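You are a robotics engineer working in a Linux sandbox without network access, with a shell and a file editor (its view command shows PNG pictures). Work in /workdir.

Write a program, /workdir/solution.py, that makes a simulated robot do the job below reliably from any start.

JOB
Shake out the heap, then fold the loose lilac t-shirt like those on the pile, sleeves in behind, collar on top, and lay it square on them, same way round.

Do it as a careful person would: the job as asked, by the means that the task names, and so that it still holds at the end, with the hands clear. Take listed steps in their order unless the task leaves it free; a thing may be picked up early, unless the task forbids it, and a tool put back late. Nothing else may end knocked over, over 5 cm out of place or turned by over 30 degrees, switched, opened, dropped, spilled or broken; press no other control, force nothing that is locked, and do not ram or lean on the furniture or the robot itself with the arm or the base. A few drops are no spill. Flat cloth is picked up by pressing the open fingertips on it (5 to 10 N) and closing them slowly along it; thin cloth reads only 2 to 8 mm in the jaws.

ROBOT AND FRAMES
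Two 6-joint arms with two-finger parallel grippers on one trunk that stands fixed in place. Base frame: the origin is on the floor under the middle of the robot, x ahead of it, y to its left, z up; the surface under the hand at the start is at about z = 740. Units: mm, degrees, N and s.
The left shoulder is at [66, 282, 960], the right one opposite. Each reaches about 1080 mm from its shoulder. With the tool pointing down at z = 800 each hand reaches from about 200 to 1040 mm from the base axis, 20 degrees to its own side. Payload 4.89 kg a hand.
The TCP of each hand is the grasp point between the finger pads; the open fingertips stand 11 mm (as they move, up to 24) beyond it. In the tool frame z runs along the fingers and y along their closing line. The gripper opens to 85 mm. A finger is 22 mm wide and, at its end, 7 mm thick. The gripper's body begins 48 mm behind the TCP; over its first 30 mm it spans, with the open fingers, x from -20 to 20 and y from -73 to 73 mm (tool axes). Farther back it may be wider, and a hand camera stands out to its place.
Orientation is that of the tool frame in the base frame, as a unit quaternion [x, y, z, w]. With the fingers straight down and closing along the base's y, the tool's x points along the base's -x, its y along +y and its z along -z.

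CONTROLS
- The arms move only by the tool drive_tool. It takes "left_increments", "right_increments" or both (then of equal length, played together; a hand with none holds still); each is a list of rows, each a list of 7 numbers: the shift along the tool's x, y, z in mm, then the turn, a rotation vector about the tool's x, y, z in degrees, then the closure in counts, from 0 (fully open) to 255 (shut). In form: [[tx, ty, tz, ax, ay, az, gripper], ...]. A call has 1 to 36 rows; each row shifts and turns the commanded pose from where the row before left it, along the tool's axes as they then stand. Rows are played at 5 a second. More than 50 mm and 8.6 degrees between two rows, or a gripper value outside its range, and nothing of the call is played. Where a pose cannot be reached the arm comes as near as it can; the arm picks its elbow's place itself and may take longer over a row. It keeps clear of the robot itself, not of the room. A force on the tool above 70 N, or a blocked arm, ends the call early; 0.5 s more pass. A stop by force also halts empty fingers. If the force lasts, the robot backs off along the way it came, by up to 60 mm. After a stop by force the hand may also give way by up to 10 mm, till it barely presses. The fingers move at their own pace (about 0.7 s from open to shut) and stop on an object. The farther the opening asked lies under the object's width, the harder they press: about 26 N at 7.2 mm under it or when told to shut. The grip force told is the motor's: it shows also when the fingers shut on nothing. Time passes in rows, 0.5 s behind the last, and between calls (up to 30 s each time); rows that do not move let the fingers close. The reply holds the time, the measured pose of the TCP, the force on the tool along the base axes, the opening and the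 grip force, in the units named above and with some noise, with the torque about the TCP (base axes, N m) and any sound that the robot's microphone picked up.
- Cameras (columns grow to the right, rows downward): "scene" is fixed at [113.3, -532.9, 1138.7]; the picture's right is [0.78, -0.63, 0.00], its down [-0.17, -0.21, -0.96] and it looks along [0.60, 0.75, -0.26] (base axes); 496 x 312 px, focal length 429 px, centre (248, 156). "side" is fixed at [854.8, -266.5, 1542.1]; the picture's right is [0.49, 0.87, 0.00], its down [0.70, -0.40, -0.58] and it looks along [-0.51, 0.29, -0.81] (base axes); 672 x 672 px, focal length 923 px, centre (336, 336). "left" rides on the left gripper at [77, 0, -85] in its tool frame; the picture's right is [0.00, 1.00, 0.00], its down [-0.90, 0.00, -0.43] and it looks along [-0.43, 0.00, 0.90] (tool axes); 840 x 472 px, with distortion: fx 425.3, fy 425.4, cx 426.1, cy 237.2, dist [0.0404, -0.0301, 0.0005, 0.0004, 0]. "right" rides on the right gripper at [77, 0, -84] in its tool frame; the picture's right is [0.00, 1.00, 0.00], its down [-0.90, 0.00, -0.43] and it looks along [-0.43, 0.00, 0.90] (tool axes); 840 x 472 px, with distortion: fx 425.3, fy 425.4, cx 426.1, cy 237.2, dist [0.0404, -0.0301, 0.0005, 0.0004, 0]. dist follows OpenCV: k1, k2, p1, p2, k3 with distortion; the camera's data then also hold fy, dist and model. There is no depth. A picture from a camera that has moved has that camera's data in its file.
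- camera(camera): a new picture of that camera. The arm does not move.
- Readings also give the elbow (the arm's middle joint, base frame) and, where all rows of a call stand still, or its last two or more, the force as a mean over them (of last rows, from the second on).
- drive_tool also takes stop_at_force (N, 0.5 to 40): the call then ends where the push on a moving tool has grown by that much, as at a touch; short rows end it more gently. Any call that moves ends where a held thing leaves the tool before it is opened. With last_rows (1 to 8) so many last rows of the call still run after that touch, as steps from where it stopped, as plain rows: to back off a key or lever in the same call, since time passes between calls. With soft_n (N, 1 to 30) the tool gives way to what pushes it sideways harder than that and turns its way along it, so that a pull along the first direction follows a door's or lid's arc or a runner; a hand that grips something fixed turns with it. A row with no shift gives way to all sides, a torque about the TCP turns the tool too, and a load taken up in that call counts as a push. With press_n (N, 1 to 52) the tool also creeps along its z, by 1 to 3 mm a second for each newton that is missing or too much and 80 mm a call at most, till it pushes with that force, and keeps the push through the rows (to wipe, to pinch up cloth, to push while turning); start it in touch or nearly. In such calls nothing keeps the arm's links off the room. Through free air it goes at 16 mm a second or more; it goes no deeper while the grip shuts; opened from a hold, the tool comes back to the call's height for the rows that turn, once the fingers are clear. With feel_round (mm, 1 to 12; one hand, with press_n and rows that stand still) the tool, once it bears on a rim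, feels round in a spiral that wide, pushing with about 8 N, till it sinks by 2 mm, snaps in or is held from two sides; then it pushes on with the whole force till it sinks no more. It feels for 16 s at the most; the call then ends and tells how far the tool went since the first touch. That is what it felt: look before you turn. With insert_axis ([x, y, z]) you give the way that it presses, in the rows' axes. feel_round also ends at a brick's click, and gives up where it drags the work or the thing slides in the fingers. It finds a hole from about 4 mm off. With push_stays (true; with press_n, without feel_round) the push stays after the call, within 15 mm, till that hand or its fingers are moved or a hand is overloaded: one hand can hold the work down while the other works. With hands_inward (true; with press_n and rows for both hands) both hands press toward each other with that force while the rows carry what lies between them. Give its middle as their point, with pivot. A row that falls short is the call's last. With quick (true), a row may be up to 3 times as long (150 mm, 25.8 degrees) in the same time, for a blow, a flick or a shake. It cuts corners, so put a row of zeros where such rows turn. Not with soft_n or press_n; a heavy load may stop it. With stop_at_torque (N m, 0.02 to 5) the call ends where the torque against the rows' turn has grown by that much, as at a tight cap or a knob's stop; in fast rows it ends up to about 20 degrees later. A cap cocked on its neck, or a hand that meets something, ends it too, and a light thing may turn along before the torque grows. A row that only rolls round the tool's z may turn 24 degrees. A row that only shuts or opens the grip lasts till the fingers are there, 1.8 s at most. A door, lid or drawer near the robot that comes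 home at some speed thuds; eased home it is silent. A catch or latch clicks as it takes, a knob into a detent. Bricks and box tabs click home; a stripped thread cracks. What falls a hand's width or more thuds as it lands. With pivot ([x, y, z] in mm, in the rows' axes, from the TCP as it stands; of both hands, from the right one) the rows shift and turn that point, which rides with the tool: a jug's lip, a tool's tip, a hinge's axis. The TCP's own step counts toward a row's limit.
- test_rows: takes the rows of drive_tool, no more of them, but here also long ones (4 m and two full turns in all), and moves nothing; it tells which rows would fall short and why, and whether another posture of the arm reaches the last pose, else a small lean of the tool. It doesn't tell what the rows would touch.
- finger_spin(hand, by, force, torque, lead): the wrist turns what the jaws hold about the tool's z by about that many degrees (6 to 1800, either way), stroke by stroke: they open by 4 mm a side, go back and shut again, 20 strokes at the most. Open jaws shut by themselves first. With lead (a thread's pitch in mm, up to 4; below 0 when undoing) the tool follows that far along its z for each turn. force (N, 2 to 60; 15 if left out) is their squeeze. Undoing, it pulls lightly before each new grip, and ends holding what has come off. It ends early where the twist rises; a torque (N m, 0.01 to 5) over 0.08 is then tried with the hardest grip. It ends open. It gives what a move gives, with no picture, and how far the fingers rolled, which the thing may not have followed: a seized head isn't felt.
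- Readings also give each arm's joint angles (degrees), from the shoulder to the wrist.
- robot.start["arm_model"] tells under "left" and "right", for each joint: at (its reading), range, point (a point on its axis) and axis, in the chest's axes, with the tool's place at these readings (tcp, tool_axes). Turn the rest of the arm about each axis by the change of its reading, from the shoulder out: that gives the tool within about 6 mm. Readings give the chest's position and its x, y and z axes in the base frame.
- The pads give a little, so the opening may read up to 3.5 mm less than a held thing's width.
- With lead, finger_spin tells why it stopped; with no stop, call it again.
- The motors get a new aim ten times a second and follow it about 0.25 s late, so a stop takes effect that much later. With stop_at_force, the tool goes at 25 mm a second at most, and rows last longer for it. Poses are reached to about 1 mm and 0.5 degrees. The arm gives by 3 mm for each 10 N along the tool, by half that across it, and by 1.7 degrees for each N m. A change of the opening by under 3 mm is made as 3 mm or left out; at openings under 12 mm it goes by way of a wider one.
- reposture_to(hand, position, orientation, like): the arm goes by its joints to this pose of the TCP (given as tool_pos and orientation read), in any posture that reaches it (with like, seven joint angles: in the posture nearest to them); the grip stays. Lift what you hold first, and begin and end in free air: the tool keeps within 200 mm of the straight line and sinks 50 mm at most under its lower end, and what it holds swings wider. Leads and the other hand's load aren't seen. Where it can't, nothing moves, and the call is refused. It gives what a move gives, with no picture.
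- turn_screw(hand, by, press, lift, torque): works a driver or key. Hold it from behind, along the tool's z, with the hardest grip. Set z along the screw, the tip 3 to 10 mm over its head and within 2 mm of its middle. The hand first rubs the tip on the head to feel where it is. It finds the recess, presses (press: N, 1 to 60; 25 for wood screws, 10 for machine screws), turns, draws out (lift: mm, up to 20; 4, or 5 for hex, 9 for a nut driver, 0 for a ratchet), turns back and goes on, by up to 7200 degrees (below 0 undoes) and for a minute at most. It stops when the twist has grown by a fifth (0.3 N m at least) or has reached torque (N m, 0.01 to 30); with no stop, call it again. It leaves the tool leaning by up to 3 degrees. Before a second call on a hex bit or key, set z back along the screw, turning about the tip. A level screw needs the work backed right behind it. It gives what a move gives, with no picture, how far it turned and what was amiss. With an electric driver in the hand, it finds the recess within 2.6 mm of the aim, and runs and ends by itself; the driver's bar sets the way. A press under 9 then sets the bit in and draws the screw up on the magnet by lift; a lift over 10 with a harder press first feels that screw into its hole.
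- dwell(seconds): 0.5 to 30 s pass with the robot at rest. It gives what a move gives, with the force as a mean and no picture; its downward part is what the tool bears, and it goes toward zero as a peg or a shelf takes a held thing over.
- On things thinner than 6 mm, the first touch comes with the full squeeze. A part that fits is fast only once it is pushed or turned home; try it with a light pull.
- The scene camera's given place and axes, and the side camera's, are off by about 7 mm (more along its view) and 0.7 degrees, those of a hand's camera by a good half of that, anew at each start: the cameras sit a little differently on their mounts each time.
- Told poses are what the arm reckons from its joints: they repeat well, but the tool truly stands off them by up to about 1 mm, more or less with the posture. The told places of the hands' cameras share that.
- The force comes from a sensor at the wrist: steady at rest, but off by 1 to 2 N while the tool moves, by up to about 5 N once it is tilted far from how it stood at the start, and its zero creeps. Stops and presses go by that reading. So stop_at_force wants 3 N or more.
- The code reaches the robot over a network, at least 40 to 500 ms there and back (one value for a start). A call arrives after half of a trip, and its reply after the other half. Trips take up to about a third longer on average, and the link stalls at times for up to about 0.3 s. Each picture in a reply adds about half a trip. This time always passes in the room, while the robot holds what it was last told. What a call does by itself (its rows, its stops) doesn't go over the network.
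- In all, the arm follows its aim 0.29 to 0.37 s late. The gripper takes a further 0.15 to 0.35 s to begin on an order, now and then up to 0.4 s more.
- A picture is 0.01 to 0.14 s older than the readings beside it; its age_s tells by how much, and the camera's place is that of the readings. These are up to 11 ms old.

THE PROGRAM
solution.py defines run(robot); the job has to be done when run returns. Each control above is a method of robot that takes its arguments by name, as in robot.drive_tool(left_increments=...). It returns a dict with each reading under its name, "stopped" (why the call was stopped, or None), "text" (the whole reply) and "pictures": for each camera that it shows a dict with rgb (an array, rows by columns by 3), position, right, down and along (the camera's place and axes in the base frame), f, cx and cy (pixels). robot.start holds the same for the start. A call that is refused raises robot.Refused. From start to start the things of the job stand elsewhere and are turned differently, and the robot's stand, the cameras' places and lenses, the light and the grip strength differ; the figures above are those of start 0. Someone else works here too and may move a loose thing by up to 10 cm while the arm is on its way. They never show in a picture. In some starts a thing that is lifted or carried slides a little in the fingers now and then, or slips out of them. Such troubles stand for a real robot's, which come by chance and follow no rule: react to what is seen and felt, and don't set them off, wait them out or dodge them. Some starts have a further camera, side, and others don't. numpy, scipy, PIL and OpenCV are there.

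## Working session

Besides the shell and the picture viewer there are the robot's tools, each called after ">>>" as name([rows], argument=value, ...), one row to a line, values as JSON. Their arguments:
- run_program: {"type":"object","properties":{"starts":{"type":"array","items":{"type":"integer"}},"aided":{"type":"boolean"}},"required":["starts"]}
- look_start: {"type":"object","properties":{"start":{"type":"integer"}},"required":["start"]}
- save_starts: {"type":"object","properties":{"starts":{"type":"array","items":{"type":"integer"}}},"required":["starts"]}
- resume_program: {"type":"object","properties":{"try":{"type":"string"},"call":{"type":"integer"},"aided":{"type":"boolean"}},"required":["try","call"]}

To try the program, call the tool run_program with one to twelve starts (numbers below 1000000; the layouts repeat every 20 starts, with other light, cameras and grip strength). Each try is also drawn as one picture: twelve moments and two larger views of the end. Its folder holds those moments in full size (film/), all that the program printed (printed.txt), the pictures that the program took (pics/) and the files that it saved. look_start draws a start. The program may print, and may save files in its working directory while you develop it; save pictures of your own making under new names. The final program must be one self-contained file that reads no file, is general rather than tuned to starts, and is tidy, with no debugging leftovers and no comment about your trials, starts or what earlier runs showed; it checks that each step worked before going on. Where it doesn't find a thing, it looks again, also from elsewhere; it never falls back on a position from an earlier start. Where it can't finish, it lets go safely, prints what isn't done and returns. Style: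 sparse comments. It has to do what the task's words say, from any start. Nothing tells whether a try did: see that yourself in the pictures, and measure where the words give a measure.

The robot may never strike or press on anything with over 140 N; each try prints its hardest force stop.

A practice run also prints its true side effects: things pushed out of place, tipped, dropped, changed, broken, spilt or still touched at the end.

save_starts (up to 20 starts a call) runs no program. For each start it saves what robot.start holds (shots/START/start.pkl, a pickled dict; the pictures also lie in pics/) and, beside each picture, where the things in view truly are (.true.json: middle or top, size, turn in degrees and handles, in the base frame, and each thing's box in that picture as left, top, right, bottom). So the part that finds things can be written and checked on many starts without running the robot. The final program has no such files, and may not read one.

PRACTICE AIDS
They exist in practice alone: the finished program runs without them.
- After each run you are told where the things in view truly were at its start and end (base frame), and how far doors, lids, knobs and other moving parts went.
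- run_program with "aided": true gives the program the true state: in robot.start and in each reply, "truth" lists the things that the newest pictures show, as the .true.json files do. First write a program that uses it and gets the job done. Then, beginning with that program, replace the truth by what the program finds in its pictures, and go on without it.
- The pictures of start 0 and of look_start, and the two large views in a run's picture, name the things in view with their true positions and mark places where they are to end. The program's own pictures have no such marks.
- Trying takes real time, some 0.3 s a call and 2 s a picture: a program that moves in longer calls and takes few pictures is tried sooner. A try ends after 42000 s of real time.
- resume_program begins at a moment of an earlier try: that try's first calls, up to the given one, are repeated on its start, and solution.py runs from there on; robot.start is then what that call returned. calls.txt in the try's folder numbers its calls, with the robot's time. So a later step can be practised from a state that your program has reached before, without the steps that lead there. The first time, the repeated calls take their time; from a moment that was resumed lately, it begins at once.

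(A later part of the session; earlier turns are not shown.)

View /workdir/dev/m.png

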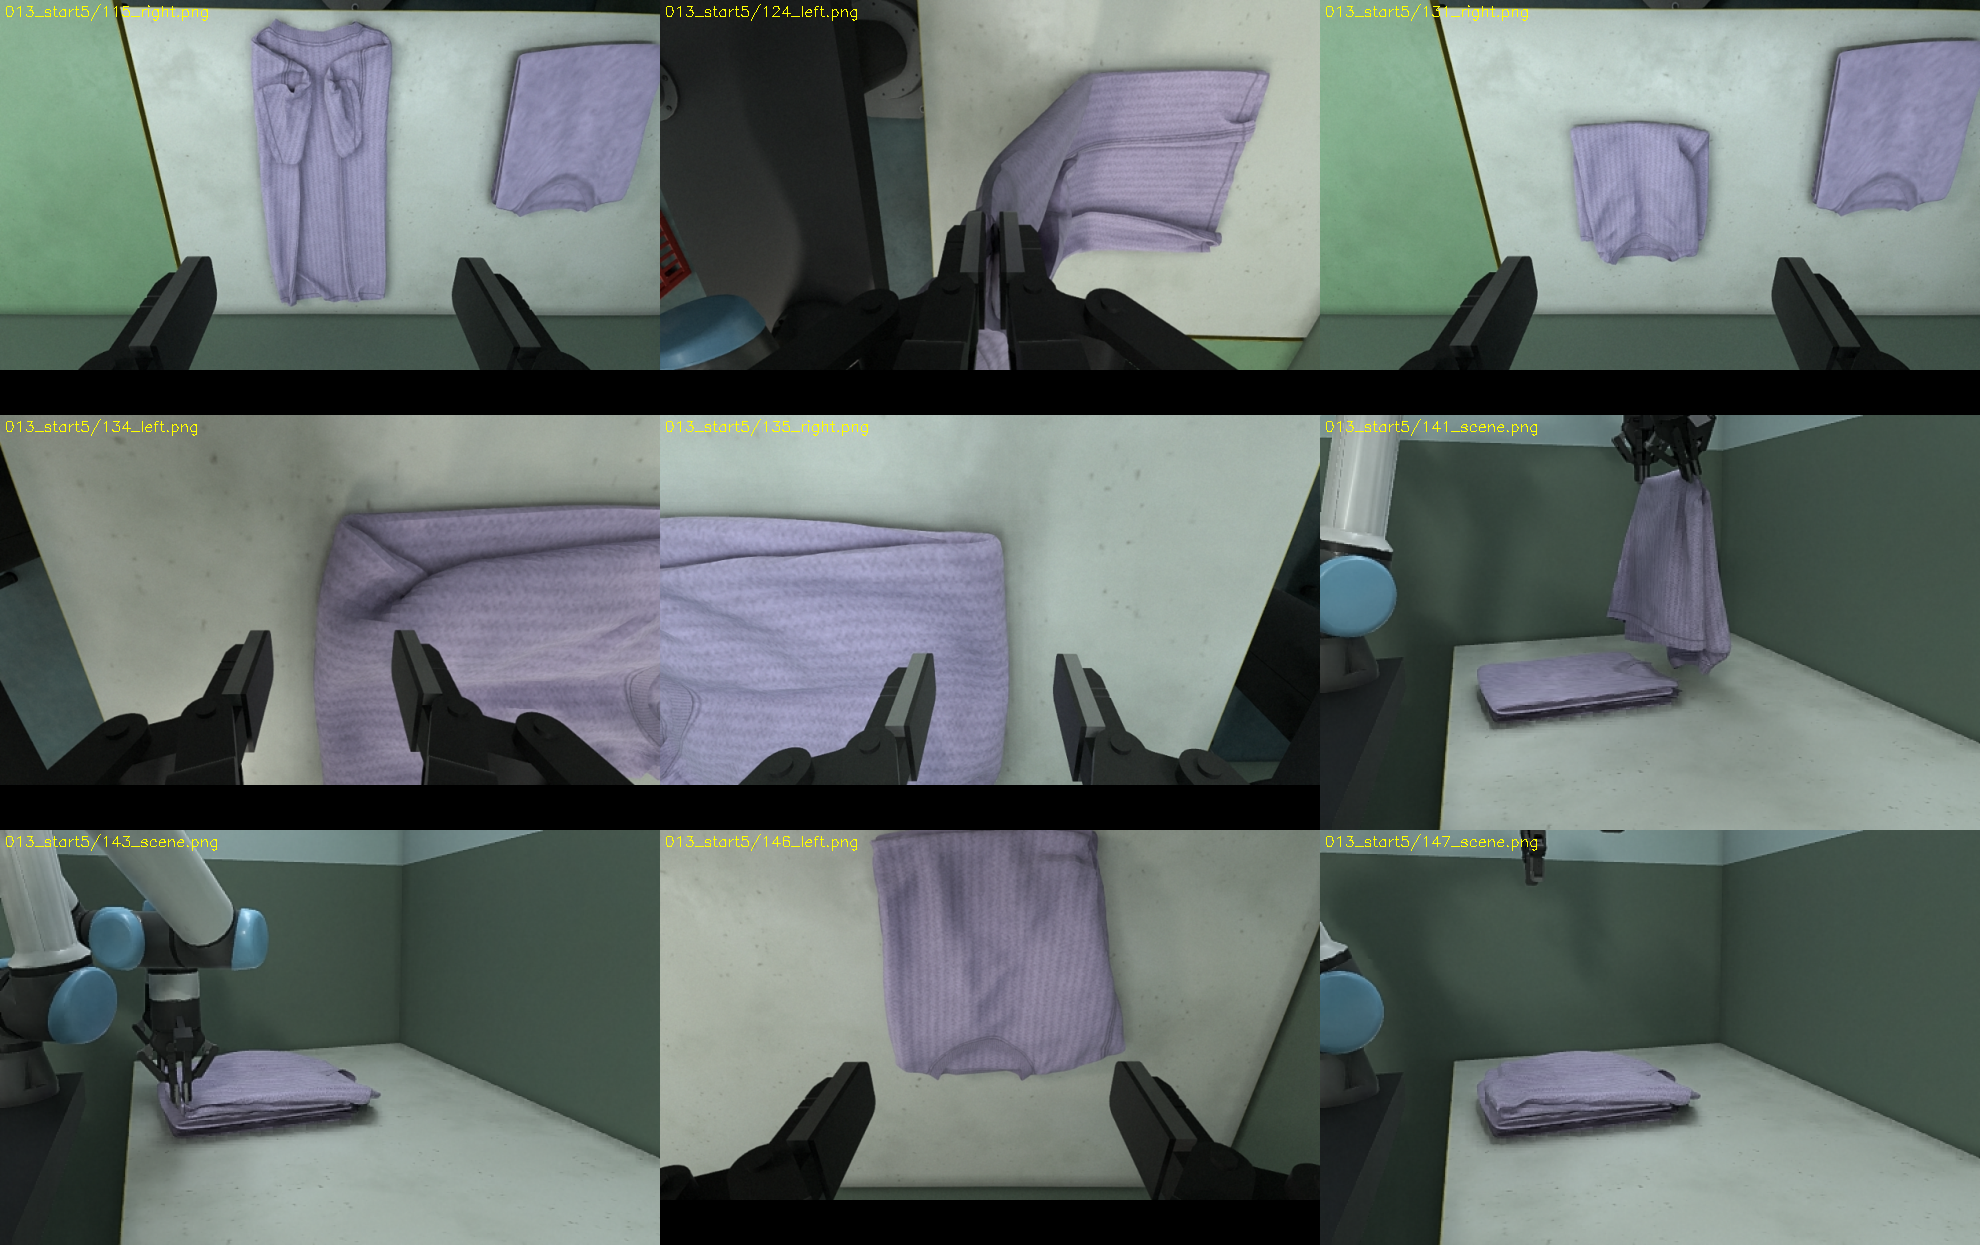

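View /workdir/dev/m_a.png

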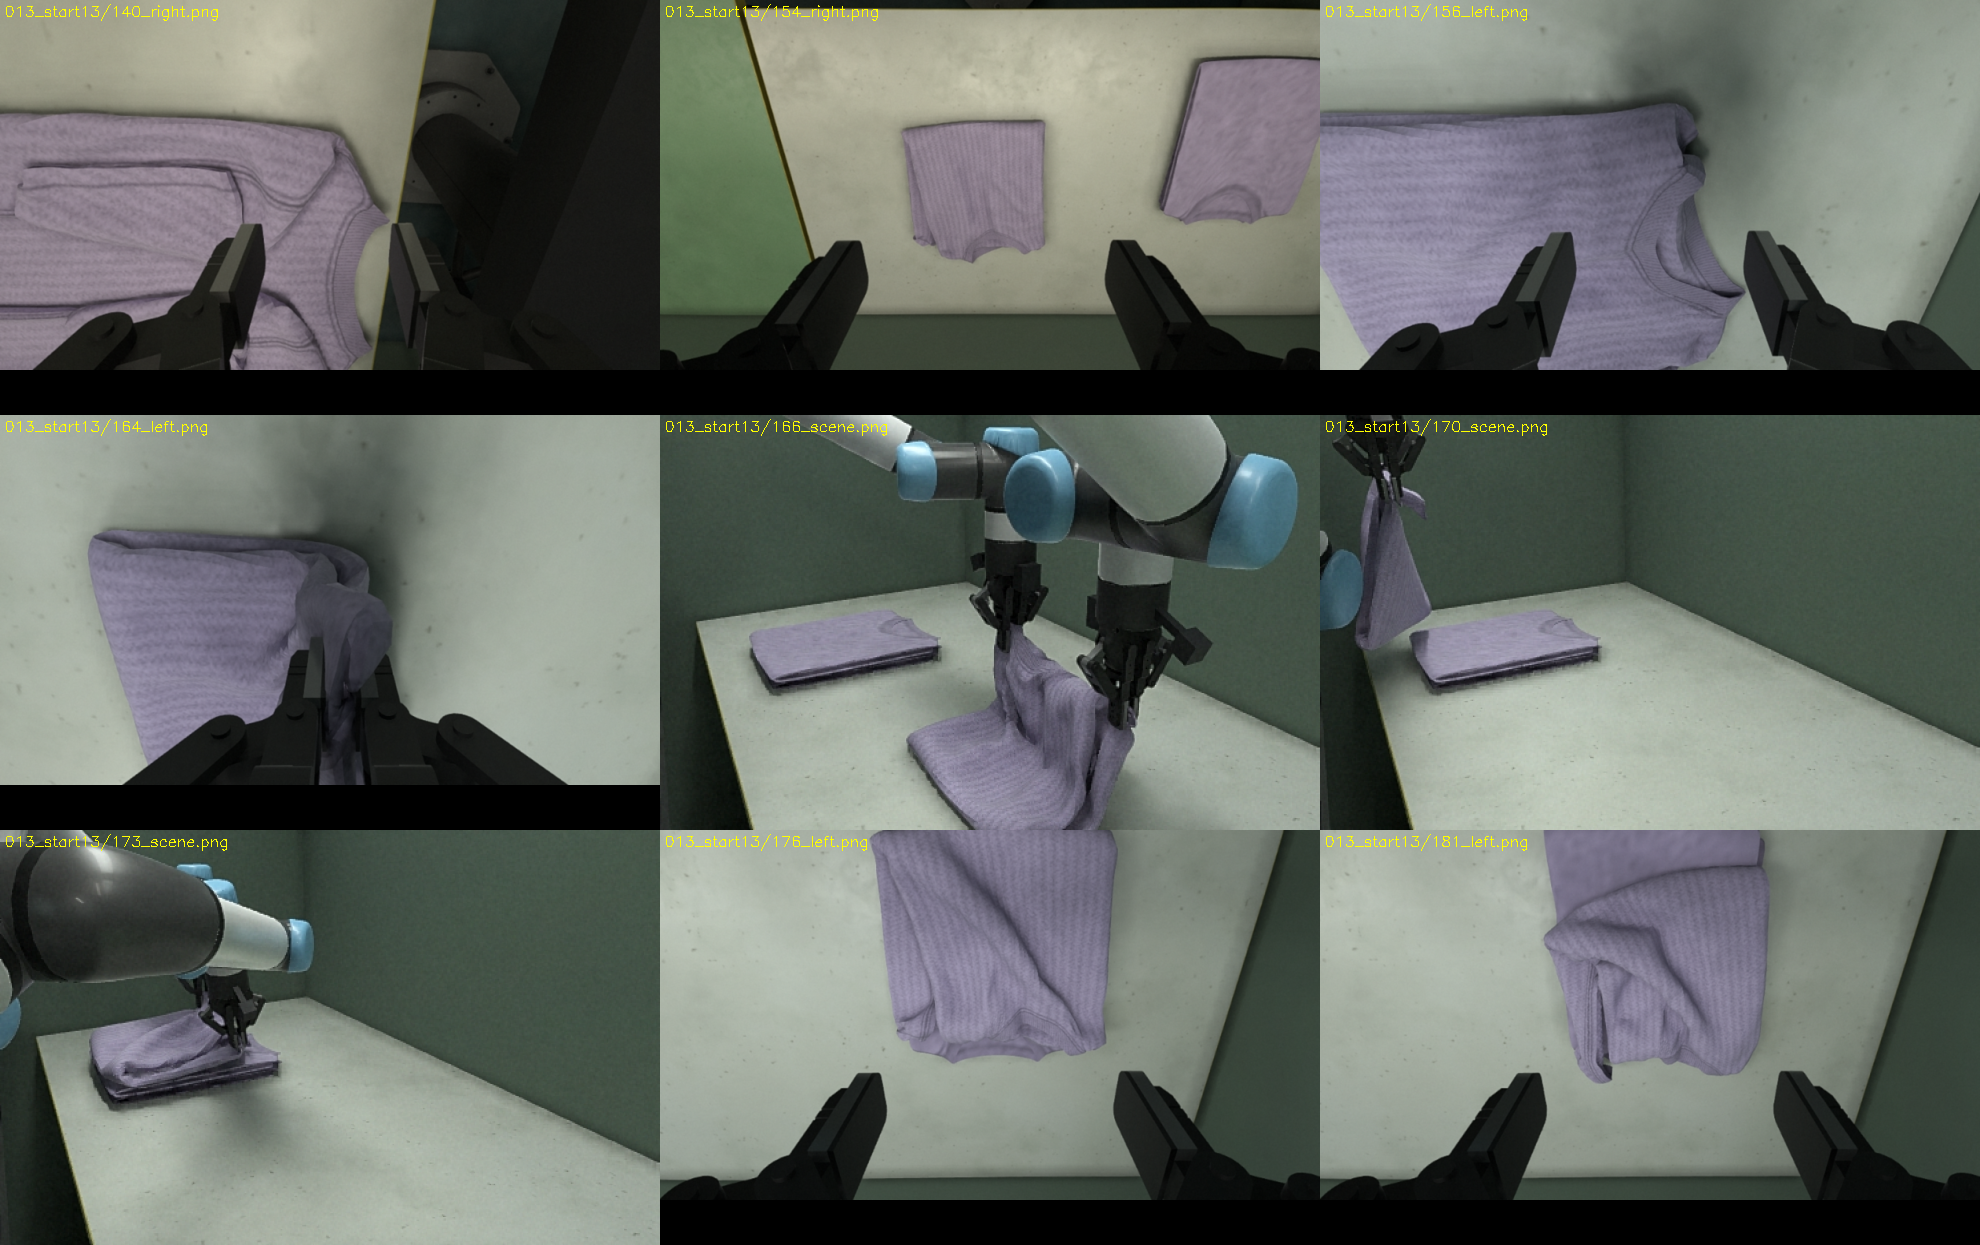

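View /workdir/runs/013_start5/film.png

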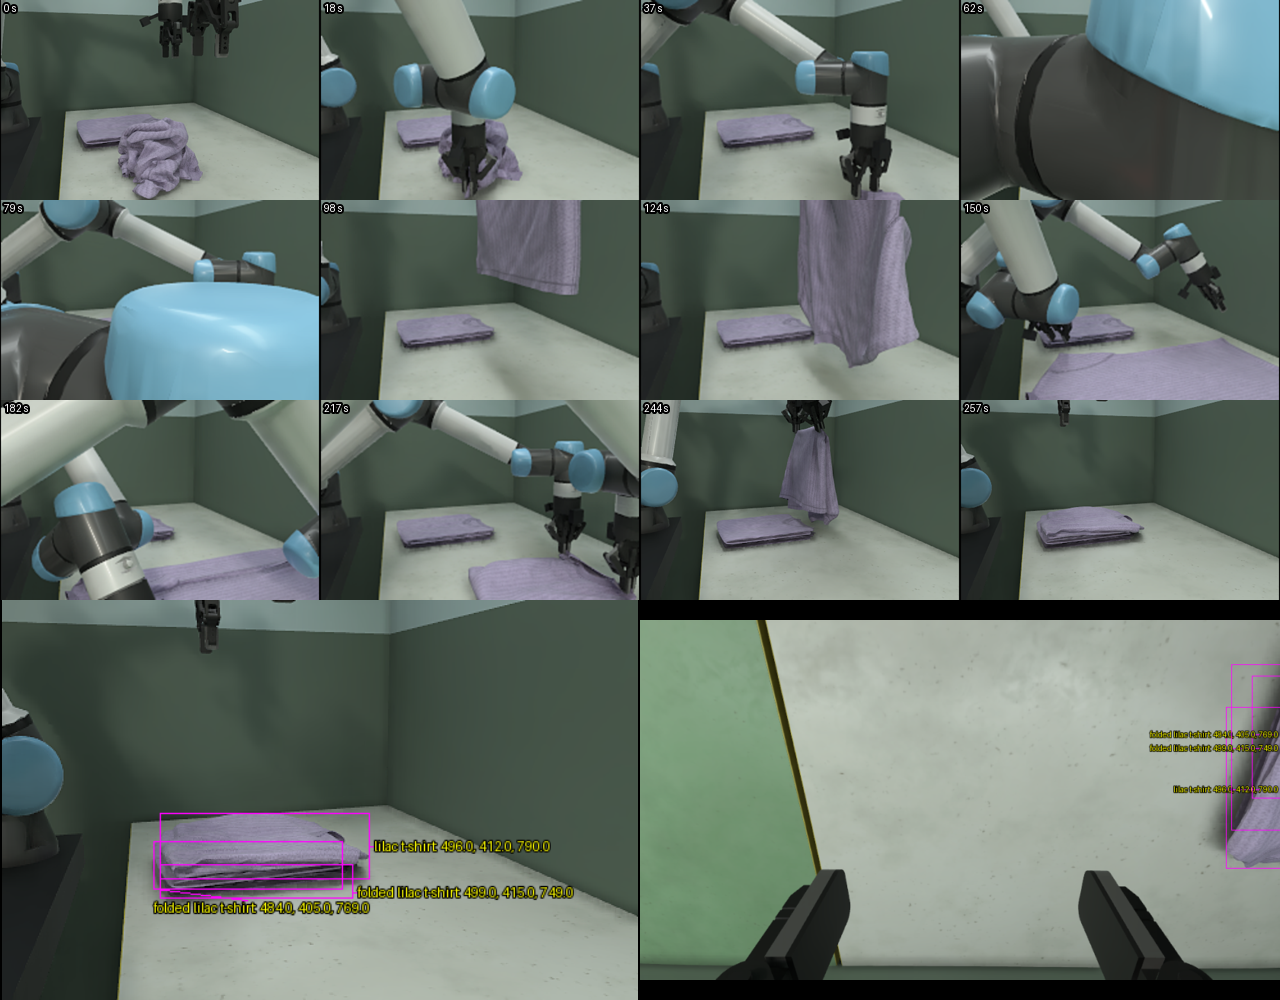

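```bash
cd /workdir/runs; python3 - <<'E'
import cv2,numpy as np
a=cv2.imread('013_start5/pics/141_scene.png')[20:240,180:340]; b=cv2.imread('013_start5/pics/147_scene.png')[140:250,100:310]; c=cv2.imread('013_start13/pics/170_scene.png')[20:240,0:160]
a=cv2.resize(a,None,fx=4,fy=4,interpolation=cv2.INTER_CUBIC); c=cv2.resize(c,None,fx=4,fy=4,interpolation=cv2.INTER_CUBIC); b=cv2.resize(b,None,fx=3,fy=3,interpolation=cv2.INTER_CUBIC)
b=np.pad(b,((0,880-b.shape[0]),(0,0),(0,0)))
cv2.imwrite('../dev/m.png',np.clip(np.hstack([a,c,b])*1.4,0,255).astype(np.uint8))
E
head -75 013_start13/printed.txt | cut -c1-250 | grep -v "shift\|pressed\|taut"; for s in 12 7; do echo == $s; head -60 013_start$s/printed.txt | cut -c1-250 | grep -v "shift\|pressed"; done
```

```text
key 8114 {'longer': 0, 'grip_opening': 66, 'grip_inset': 30, 'drop': 35, 'final_sweep': 22}
6 t6 r21 survey | truth [[406, 44, 744], [510, 71, 742], [419, -73, 752], [431, 112, 741]] neck [609.0, 21.0, 745.0] open 0.12 top 884.0
6 t6 r21 corners [(404 30 118) (432 -96 103) (586 -46 112) (650 103 113) (580 163 122) (410 115 137)] 0
6 t6 r21 tip [442. -90.]
11 t18 r516 pinched | r [453. -69. 743.] gap 6.8 grip 16 F [-0.4 0.5 8.2]
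15 t32 r1643 trail [ 633.4 -116. ] 730 | truth [[637, -116, 750], [587, -336, 766], [509, -541, 1047], [528, -273, 741]] neck [464.0, -524.0, 783.0] open 0.21 top 1076.0
19 t41 r2569 pinched | l [ 632. -136. 742.] gap 4.6 grip 26 F [0. 0. 6.8] r [ 531. -539. 1051.] gap 6.5 grip 15 F [ 0.5 -0.2 -0.7]
   REFUSED 26 the controller broke the call off; the robot may have moved
31 t67 r4604 survey | truth [[347, 308, 757], [590, -20, 742], [339, -481, 754], [718, 10, 741]] neck [605.0, -328.0, 742.0] open 0.61 top 777.0
31 t67 r4604 corners [(356 -502 66) (560 -402 130) (671 -294 123) (732 20 120) (641 59 129) (338 303 59) (300 -371 124)] 0
37 t78 r4940 pinched | l [714. 11. 743.] gap 3.4 grip 26 F [ 0.4 -1.2 4.7] r [ 356. -476. 742.] gap 3.0 grip 25 F [-0.8 0.1 9.4]
48 t102 r5993 survey | truth [[834, 170, 748], [839, -289, 745], [350, -434, 769], [351, 247, 748]] neck [459.0, -102.0, 760.0] open 0.75 top 780.0
48 t102 r5993 corners [(349 -450 58) (439 -385 114) (847 -300 95) (846 162 75) (440 203 108) (349 261 50)] 1
54 t113 r6184 pinched | l [832. 149. 743.] gap 2.3 grip 26 F [-1.2 0.6 6.2] r [ 836. -286. 743.] gap 2.3 grip 26 F [-1.5 0.7 5.9]
59 t124 r6630 hem hold 470 | truth [[834, 170, 748], [839, -289, 745], [350, -434, 769], [351, 247, 748]] neck [459.0, -102.0, 760.0] open 0.75 top 780.0
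64 t137 r7027 survey | truth [[925, 232, 747], [931, -239, 747], [358, -284, 741], [395, 256, 746]] neck [270.0, -37.0, 742.0] open 0.93 top 776.0
64 t137 r7027 flat [260. -37.8] 1.3 669 0.0195 [-69. 206. 292. 301. 286. 238. 239. 237. 236. 237. 239. 242.] [ -89. -231. -306. -281. -259. -240. -239. -237. -236. -237. -239. -238.]
67 t141 r7040 moved
71 t147 r7059 survey | truth [[925, 232, 747], [931, -239, 747], [358, -284, 741], [395, 256, 746]] neck [270.0, -37.0, 742.0] open 0.93 top 776.0
71 t147 r7059 corners [(373 -340 105) (938 -252 105) (933 221 77) (380 269 124)] 1
77 t159 r7306 pinched | l [925. 212. 743.] gap 3.0 grip 26 F [-2.1 -4.3 7.5] r [ 921. -234. 743.] gap 3.4 grip 25 F [-0.4 2.1 6.9]
80 t167 r7810 hem hold 406 | truth [[925, 232, 747], [931, -239, 747], [358, -284, 741], [395, 256, 746]] neck [270.0, -37.0, 742.0] open 0.93 top 776.0
85 t181 r8280 survey | truth [[937, 210, 742], [935, -228, 745], [398, -307, 741], [398, 295, 747]] neck [280.0, -53.0, 743.0] open 0.94 top 767.0
85 t181 r8280 flat [268.7 -57.6] 2.39 657 0.0228 [ 75. 216. 314. 346. 315. 242. 240. 240. 239. 239. 240. 240.] [ -89. -232. -313. -301. -298. -242. -241. -239. -238. -238. -241. -231.]
91 t192 r8547 pinched | l [901. 200. 748.] gap 2.3 grip 25 F [-1.6 -2.9 6.7] r [372. 243. 748.] gap 2.7 grip 26 F [ 1.7 -1.9 5.4]
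97 t202 r8954 survey | truth [[923, 57, 776], [944, -201, 745], [409, -298, 741], [387, 49, 754]] neck [282.0, -45.0, 743.0] open 0.71 top 780.0
97 t202 r8954 half 20.3 [119.2 128.9] [ 87. 138. 140. 140. 139. 145. 148. 147. 147. 146. 146. 140.] [ -77. -202. -297. -293. -284. -226. -223. -219. -217. -212. -212. -205.]
104 t214 r9221 pinched | l [ 402. -335. 750.] gap 2.3 grip 26 F [ 1.1 -0.5 8. ] r [ 910. -220. 749.] gap 3.0 grip 25 F [-0.5 -1.6 7. ]
110 t223 r9687 survey | truth [[923, 48, 775], [945, -131, 766], [374, -136, 755], [387, 37, 754]] neck [279.0, -53.0, 742.0] open 0.54 top 780.0
110 t223 r9687 strip left 62 4 [ 91. 145. 143. 139. 139. 141. 144. 144. 146. 146. 145. 140.] [ -72. -134. -140. -141. -143. -145. -145. -145. -145. -145. -145. -149.]
117 t236 r10342 pinched | l [298. 52. 745.] gap 3.0 grip 26 F [ 0.6 -0.8 6.4] r [ 316. -179. 745.] gap 5.7 grip 16 F [-0.5 0.4 5.1]
119 t239 r10554 across 672 41.6 470 482 | l [ 350. 57. 1098.] gap 3.0 grip 26 F [ 0. -0.7 -0.9] r [ 363. -177. 1099.] gap 5.3 grip 16 F [ 0.6 0.7 -1.1]
125 t249 r11302 survey | truth [[752, 20, 755], [758, -171, 754], [667, -163, 755], [637, 47, 753]] neck [775.0, -7.0, 742.0] open 0.29 top 786.0
125 t249 r11302 packet 348 10.5 {l:[330.6 131.5] r:[ 310.3 -130.5]} [145. 148. 147. 148. 150. 153. 158. 3.] [ -67. -146. -147. -149. -152. -153. -154. -91.] 0.0957
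== 12
key 8415 {'longer': -6, 'grip_opening': 58, 'grip_inset': 24, 'drop': 22, 'press_open': 3, 'flip_sweep': 0}
6 t5 r19 survey | truth [[660, 65, 744], [556, 39, 742], [647, 183, 752], [635, -2, 741]] neck [457.0, 89.0, 745.0] open 0.12 top 884.0
6 t5 r19 corners [(458 46 135) (530 -38 128) (693 12 120) (634 196 103) (476 147 106)] 0
6 t5 r19 tip [630. 200.]
11 t20 r855 pinched | r [619. 179. 742.] gap 6.4 grip 14 F [0.5 0.1 6.3]
15 t34 r1936 trail [519.9 -32.9] 804 | truth [[523, -31, 756], [595, -380, 741], [594, -534, 1057], [536, -235, 741]] neck [569.0, -554.0, 770.0] open 0.22 top 1077.0
19 t41 r2746 pinched | l [522. -53. 740.] gap 4.4 grip 31 F [-1.8 0. 7. ] r [ 578. -540. 1051.] gap 6.4 grip 14 F [-0.1 0.1 0.4]
21 t48 r3300 taut 722 0.8
22 t49 r3447 taut 754 3.3
   REFUSED 24 the controller broke the call off; the robot may have moved
29 t64 r4656 survey | truth [[376, 195, 751], [650, -140, 742], [356, -602, 770], [762, -89, 741]] neck [633.0, -441.0, 742.0] open 0.59 top 791.0
29 t64 r4656 corners [(365 -628 61) (589 -512 126) (698 -402 125) (765 -71 108) (653 -48 135) (372 190 43)] 0
29 t64 r4656 tip [372. 192.]
35 t78 r4777 pinched | r [379. 170. 740.] gap 3.6 grip 30 F [-0.4 -0.2 6.7]
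39 t91 r5465 trail [600.6 -11.1] 823 | truth [[603, -525, 1064], [625, -416, 749], [599, -10, 754], [560, -312, 765]] neck [528.0, -213.0, 742.0] open 0.25 top 1077.0
43 t100 r5954 pinched | l [593. -31. 742.] gap 5.2 grip 31 F [ 0.4 -0.6 5.9] r [ 580. -538. 1051.] gap 3.6 grip 31 F [-0.5 0. 0.4]
45 t106 r6269 taut 722 0.95
46 t108 r6345 taut 754 2.3
52 t122 r6861 survey | truth [[379, -589, 747], [680, -259, 748], [411, 211, 753], [775, -319, 741]] neck [650.0, 33.0, 742.0] open 0.59 top 768.0
52 t122 r6861 corners [(370 -595 45) (648 -373 124) (777 -349 101) (705 -12 125) (609 94 128) (405 212 64)] 0
58 t135 r7394 pinched | l [404. 197. 740.] gap 5.2 grip 8 F [0.5 0. 4.3] r [ 762. -332. 742.] gap 4.0 grip 9 F [-1.5 -0.1 4.9]
60 t140 r7754 taut 646 0.8
61 t142 r7829 taut 678 0.6
62 t143 r7900 taut 710 1.7
63 t145 r7970 taut 742 4.15
69 t159 r8470 survey | truth [[877, -391, 742], [821, 83, 742], [416, 131, 759], [408, -522, 747]] neck [480.0, -159.0, 746.0] open 0.72 top 779.0
69 t159 r8470 corners [(394 -550 46) (475 -466 115) (869 -392 97) (820 79 97) (411 138 69)] 1
75 t174 r8926 pinched | l [807. 70. 742.] gap 2.8 grip 30 F [-0.5 0.3 7.3] r [ 858. -378. 742.] gap 4.4 grip 11 F [-1.4 0.4 5.9]
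77 t179 r9156 taut 432 0.45
78 t181 r9216 taut 464 0.75
79 t182 r9266 taut 496 3.3
80 t185 r9361 hem hold 470 | truth [[877, -391, 742], [821, 83, 742], [416, 131, 759], [408, -522, 747]] neck [480.0, -159.0, 746.0] open 0.72 top 779.0
85 t198 r9899 survey | truth [[980, -330, 742], [986, 155, 742], [412, 177, 741], [420, -319, 741]] neck [318.0, -80.0, 742.0] open 0.93 top 760.0
85 t198 r9899 flat [307.7 -85.9] -0.227 678 0.104 [ 83. 221. 307. 284. 260. 242. 240. 241. 241. 241. 239. 241.] [ -75. -193. -295. -282. -266. -242. -242. -239. -239. -241. -241. -247.]
85 t198 r9899 corners [(304 -154 132) (418 -378 110) (986 -334 89) (984 148 97) (425 219 105) (302 -13 133)] 1
91 t209 r10251 pinched | l [973. 133. 745.] gap 4.4 grip 31 F [ 0.1 -2.9 7.2] r [ 974. -315. 743.] gap 3.2 grip 31 F [-0.2 3. 5.8]
   TEXT 95 right hand out of reach, approached as far as the arm can: row 4 (row 4: the arm would meet the other arm; short by 21.0 mm and 0.0 degrees)
   TEXT 96 right hand out of reach, approached as far as the arm can: row 2 (row 2: the arm would meet the other arm; short by 3.0 mm and 0.0 degrees)
99 t226 r11450 survey | truth [[424, 71, 745], [797, 122, 763], [832, -194, 741], [364, -223, 741]] neck [573.0, -95.0, 743.0] open 0.56 top 794.0
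105 t239 r11970 pinched | l [386. 106. 742.] gap 4.0 grip 11 F [ 0.8 -0.7 6. ] r [819. 163. 748.] gap 6.4 grip 5 F [-1.5 0.1 6.1]
107 t246 r12305 taut 432 0.3
== 7
key 9015 {'longer': 6, 'grip_kind': 'fold', 'grip_opening': 40}
6 t6 r21 survey | truth [[660, 65, 744], [556, 39, 742], [647, 183, 752], [635, -2, 741]] neck [457.0, 89.0, 745.0] open 0.12 top 884.0
6 t6 r21 corners [(460 50 137) (532 -35 129) (695 17 120) (640 193 105) (479 150 106)] 0
6 t6 r21 tip [630. 202.]
10 t15 r435 pinched | r [623. 183. 743.] gap 6.4 grip 20 F [1.2 1.1 7.4]
14 t29 r1469 trail [556.5 -26.9] 807 | truth [[564, -25, 756], [493, -278, 764], [597, -535, 1057], [592, -240, 741]] neck [548.0, -559.0, 770.0] open 0.23 top 1076.0
18 t37 r2225 pinched | l [557. -49. 741.] gap 4.4 grip 27 F [ 0.4 -0.1 6.7] r [ 582. -541. 1052.] gap 6.4 grip 19 F [ 0.3 0.4 -0.2]
20 t42 r2720 taut 722 1.35
21 t44 r2858 taut 754 2.7
   REFUSED 23 the controller broke the call off; the robot may have moved
28 t59 r4002 survey | truth [[381, 287, 749], [666, -51, 744], [332, -508, 759], [769, -12, 741]] neck [641.0, -360.0, 742.0] open 0.59 top 780.0
28 t59 r4002 corners [(334 -520 67) (599 -425 130) (707 -320 126) (776 5 106) (671 34 112) (383 277 48)] 0
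28 t59 r4002 tip [382. 278.]
   STOP 33 stopped in row 1 (right hand): the held thing left the tool; the commanded pose is now the measured one
34 t70 r4202 pinched | r [388. 255. 741.] gap 3.9 grip 28 F [ 0.1 -0.2 4.5]
38 t82 r4989 trail [498.5 -12.3] 828 | truth [[609, -526, 1066], [638, -466, 742], [494, -11, 749], [545, -393, 741]] neck [497.0, -143.0, 742.0] open 0.25 top 1080.0
42 t93 r5669 pinched | l [507. -31. 743.] gap 6.0 grip 11 F [ 1.5 -1.1 6.5] r [ 583. -540. 1050.] gap 3.7 grip 28 F [0.4 0.2 0.6]
44 t98 r5959 taut 722 0.85
45 t100 r6031 taut 754 3.1
51 t113 r6556 survey | truth [[379, -437, 780], [661, -187, 762], [370, 268, 744], [747, -236, 741]] neck [650.0, 110.0, 742.0] open 0.57 top 782.0
51 t113 r6556 corners [(376 -497 75) (661 -287 119) (751 -262 99) (708 65 123) (609 174 127) (374 269 86)] 0
57 t128 r7057 pinched | l [377. 252. 741.] gap 5.3 grip 27 F [ 0.8 -0.7 5.5] r [ 738. -249. 743.] gap 4.4 grip 5 F [-0.6 -0.5 4.8]
59 t133 r7360 taut 624 0.25
60 t134 r7438 taut 656 0.7
61 t136 r7554 taut 688 1.65
62 t137 r7644 taut 720 3.75
68 t152 r8241 survey | truth [[885, -319, 742], [848, 158, 742], [383, 280, 744], [411, -410, 746]] neck [489.0, -53.0, 746.0] open 0.72 top 770.0
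68 t152 r8241 corners [(398 -436 56) (483 -368 112) (882 -315 95) (852 153 101) (388 277 65)] 1
74 t163 r8536 pinched | l [838. 144. 742.] gap 3.2 grip 28 F [ 1.2 -1.6 5. ] r [ 868. -304. 743.] gap 3.9 grip 27 F [-0.1 0.6 6.7]
76 t168 r8793 taut 432 0.1
77 t169 r8856 taut 464 1.4
78 t170 r8917 taut 496 5.1
79 t174 r9050 hem hold 470 | truth [[885, -319, 742], [848, 158, 742], [383, 280, 744], [411, -410, 746]] neck [489.0, -53.0, 746.0] open 0.72 top 770.0
84 t186 r9420 survey | truth [[983, -272, 742], [990, 214, 742], [414, 243, 741], [436, -283, 741]] neck [322.0, -19.0, 742.0] open 0.91 top 766.0
84 t186 r9420 flat [315.8 -27.2] 0.227 676 0.101 [ 84. 226. 310. 284. 257. 239. 237. 239. 240. 240. 240. 240.] [ -66. -188. -298. -288. -275. -239. -239. -237. -238. -240. -240. -250.]
84 t186 r9420 corners [(314 -84 135) (434 -322 109) (992 -272 91) (986 211 95) (433 281 99) (310 47 134)] 1
90 t196 r9693 pinched | l [974. 198. 743.] gap 3.2 grip 28 F [-0.6 -3.7 6.7] r [ 973. -251. 745.] gap 2.8 grip 28 F [0.7 4.4 6.2]
   TEXT 94 right hand out of reach, approached as far as the arm can: row 4 (row 4: the arm would meet the other arm; short by 21.0 mm and 0.0 degrees)
   TEXT 95 right hand out of reach, approached as far as the arm can: row 2 (row 2: the arm would meet the other arm; short by 9.0 mm and 0.0 degrees)
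98 t212 r10557 survey | truth [[388, 60, 773], [756, 64, 748], [839, -176, 741], [343, -201, 741]] neck [581.0, -113.0, 742.0] open 0.51 top 789.0
104 t224 r11147 pinched | l [368. 85. 745.] gap 4.8 grip 28 F [ 1.3 -1.1 6.6] r [780. 93. 743.] gap 4.4 grip 28 F [ 0.4 -0.6 5.3]
106 t230 r11517 taut 432 0.7
107 t231 r11585 taut 464 4.75
```

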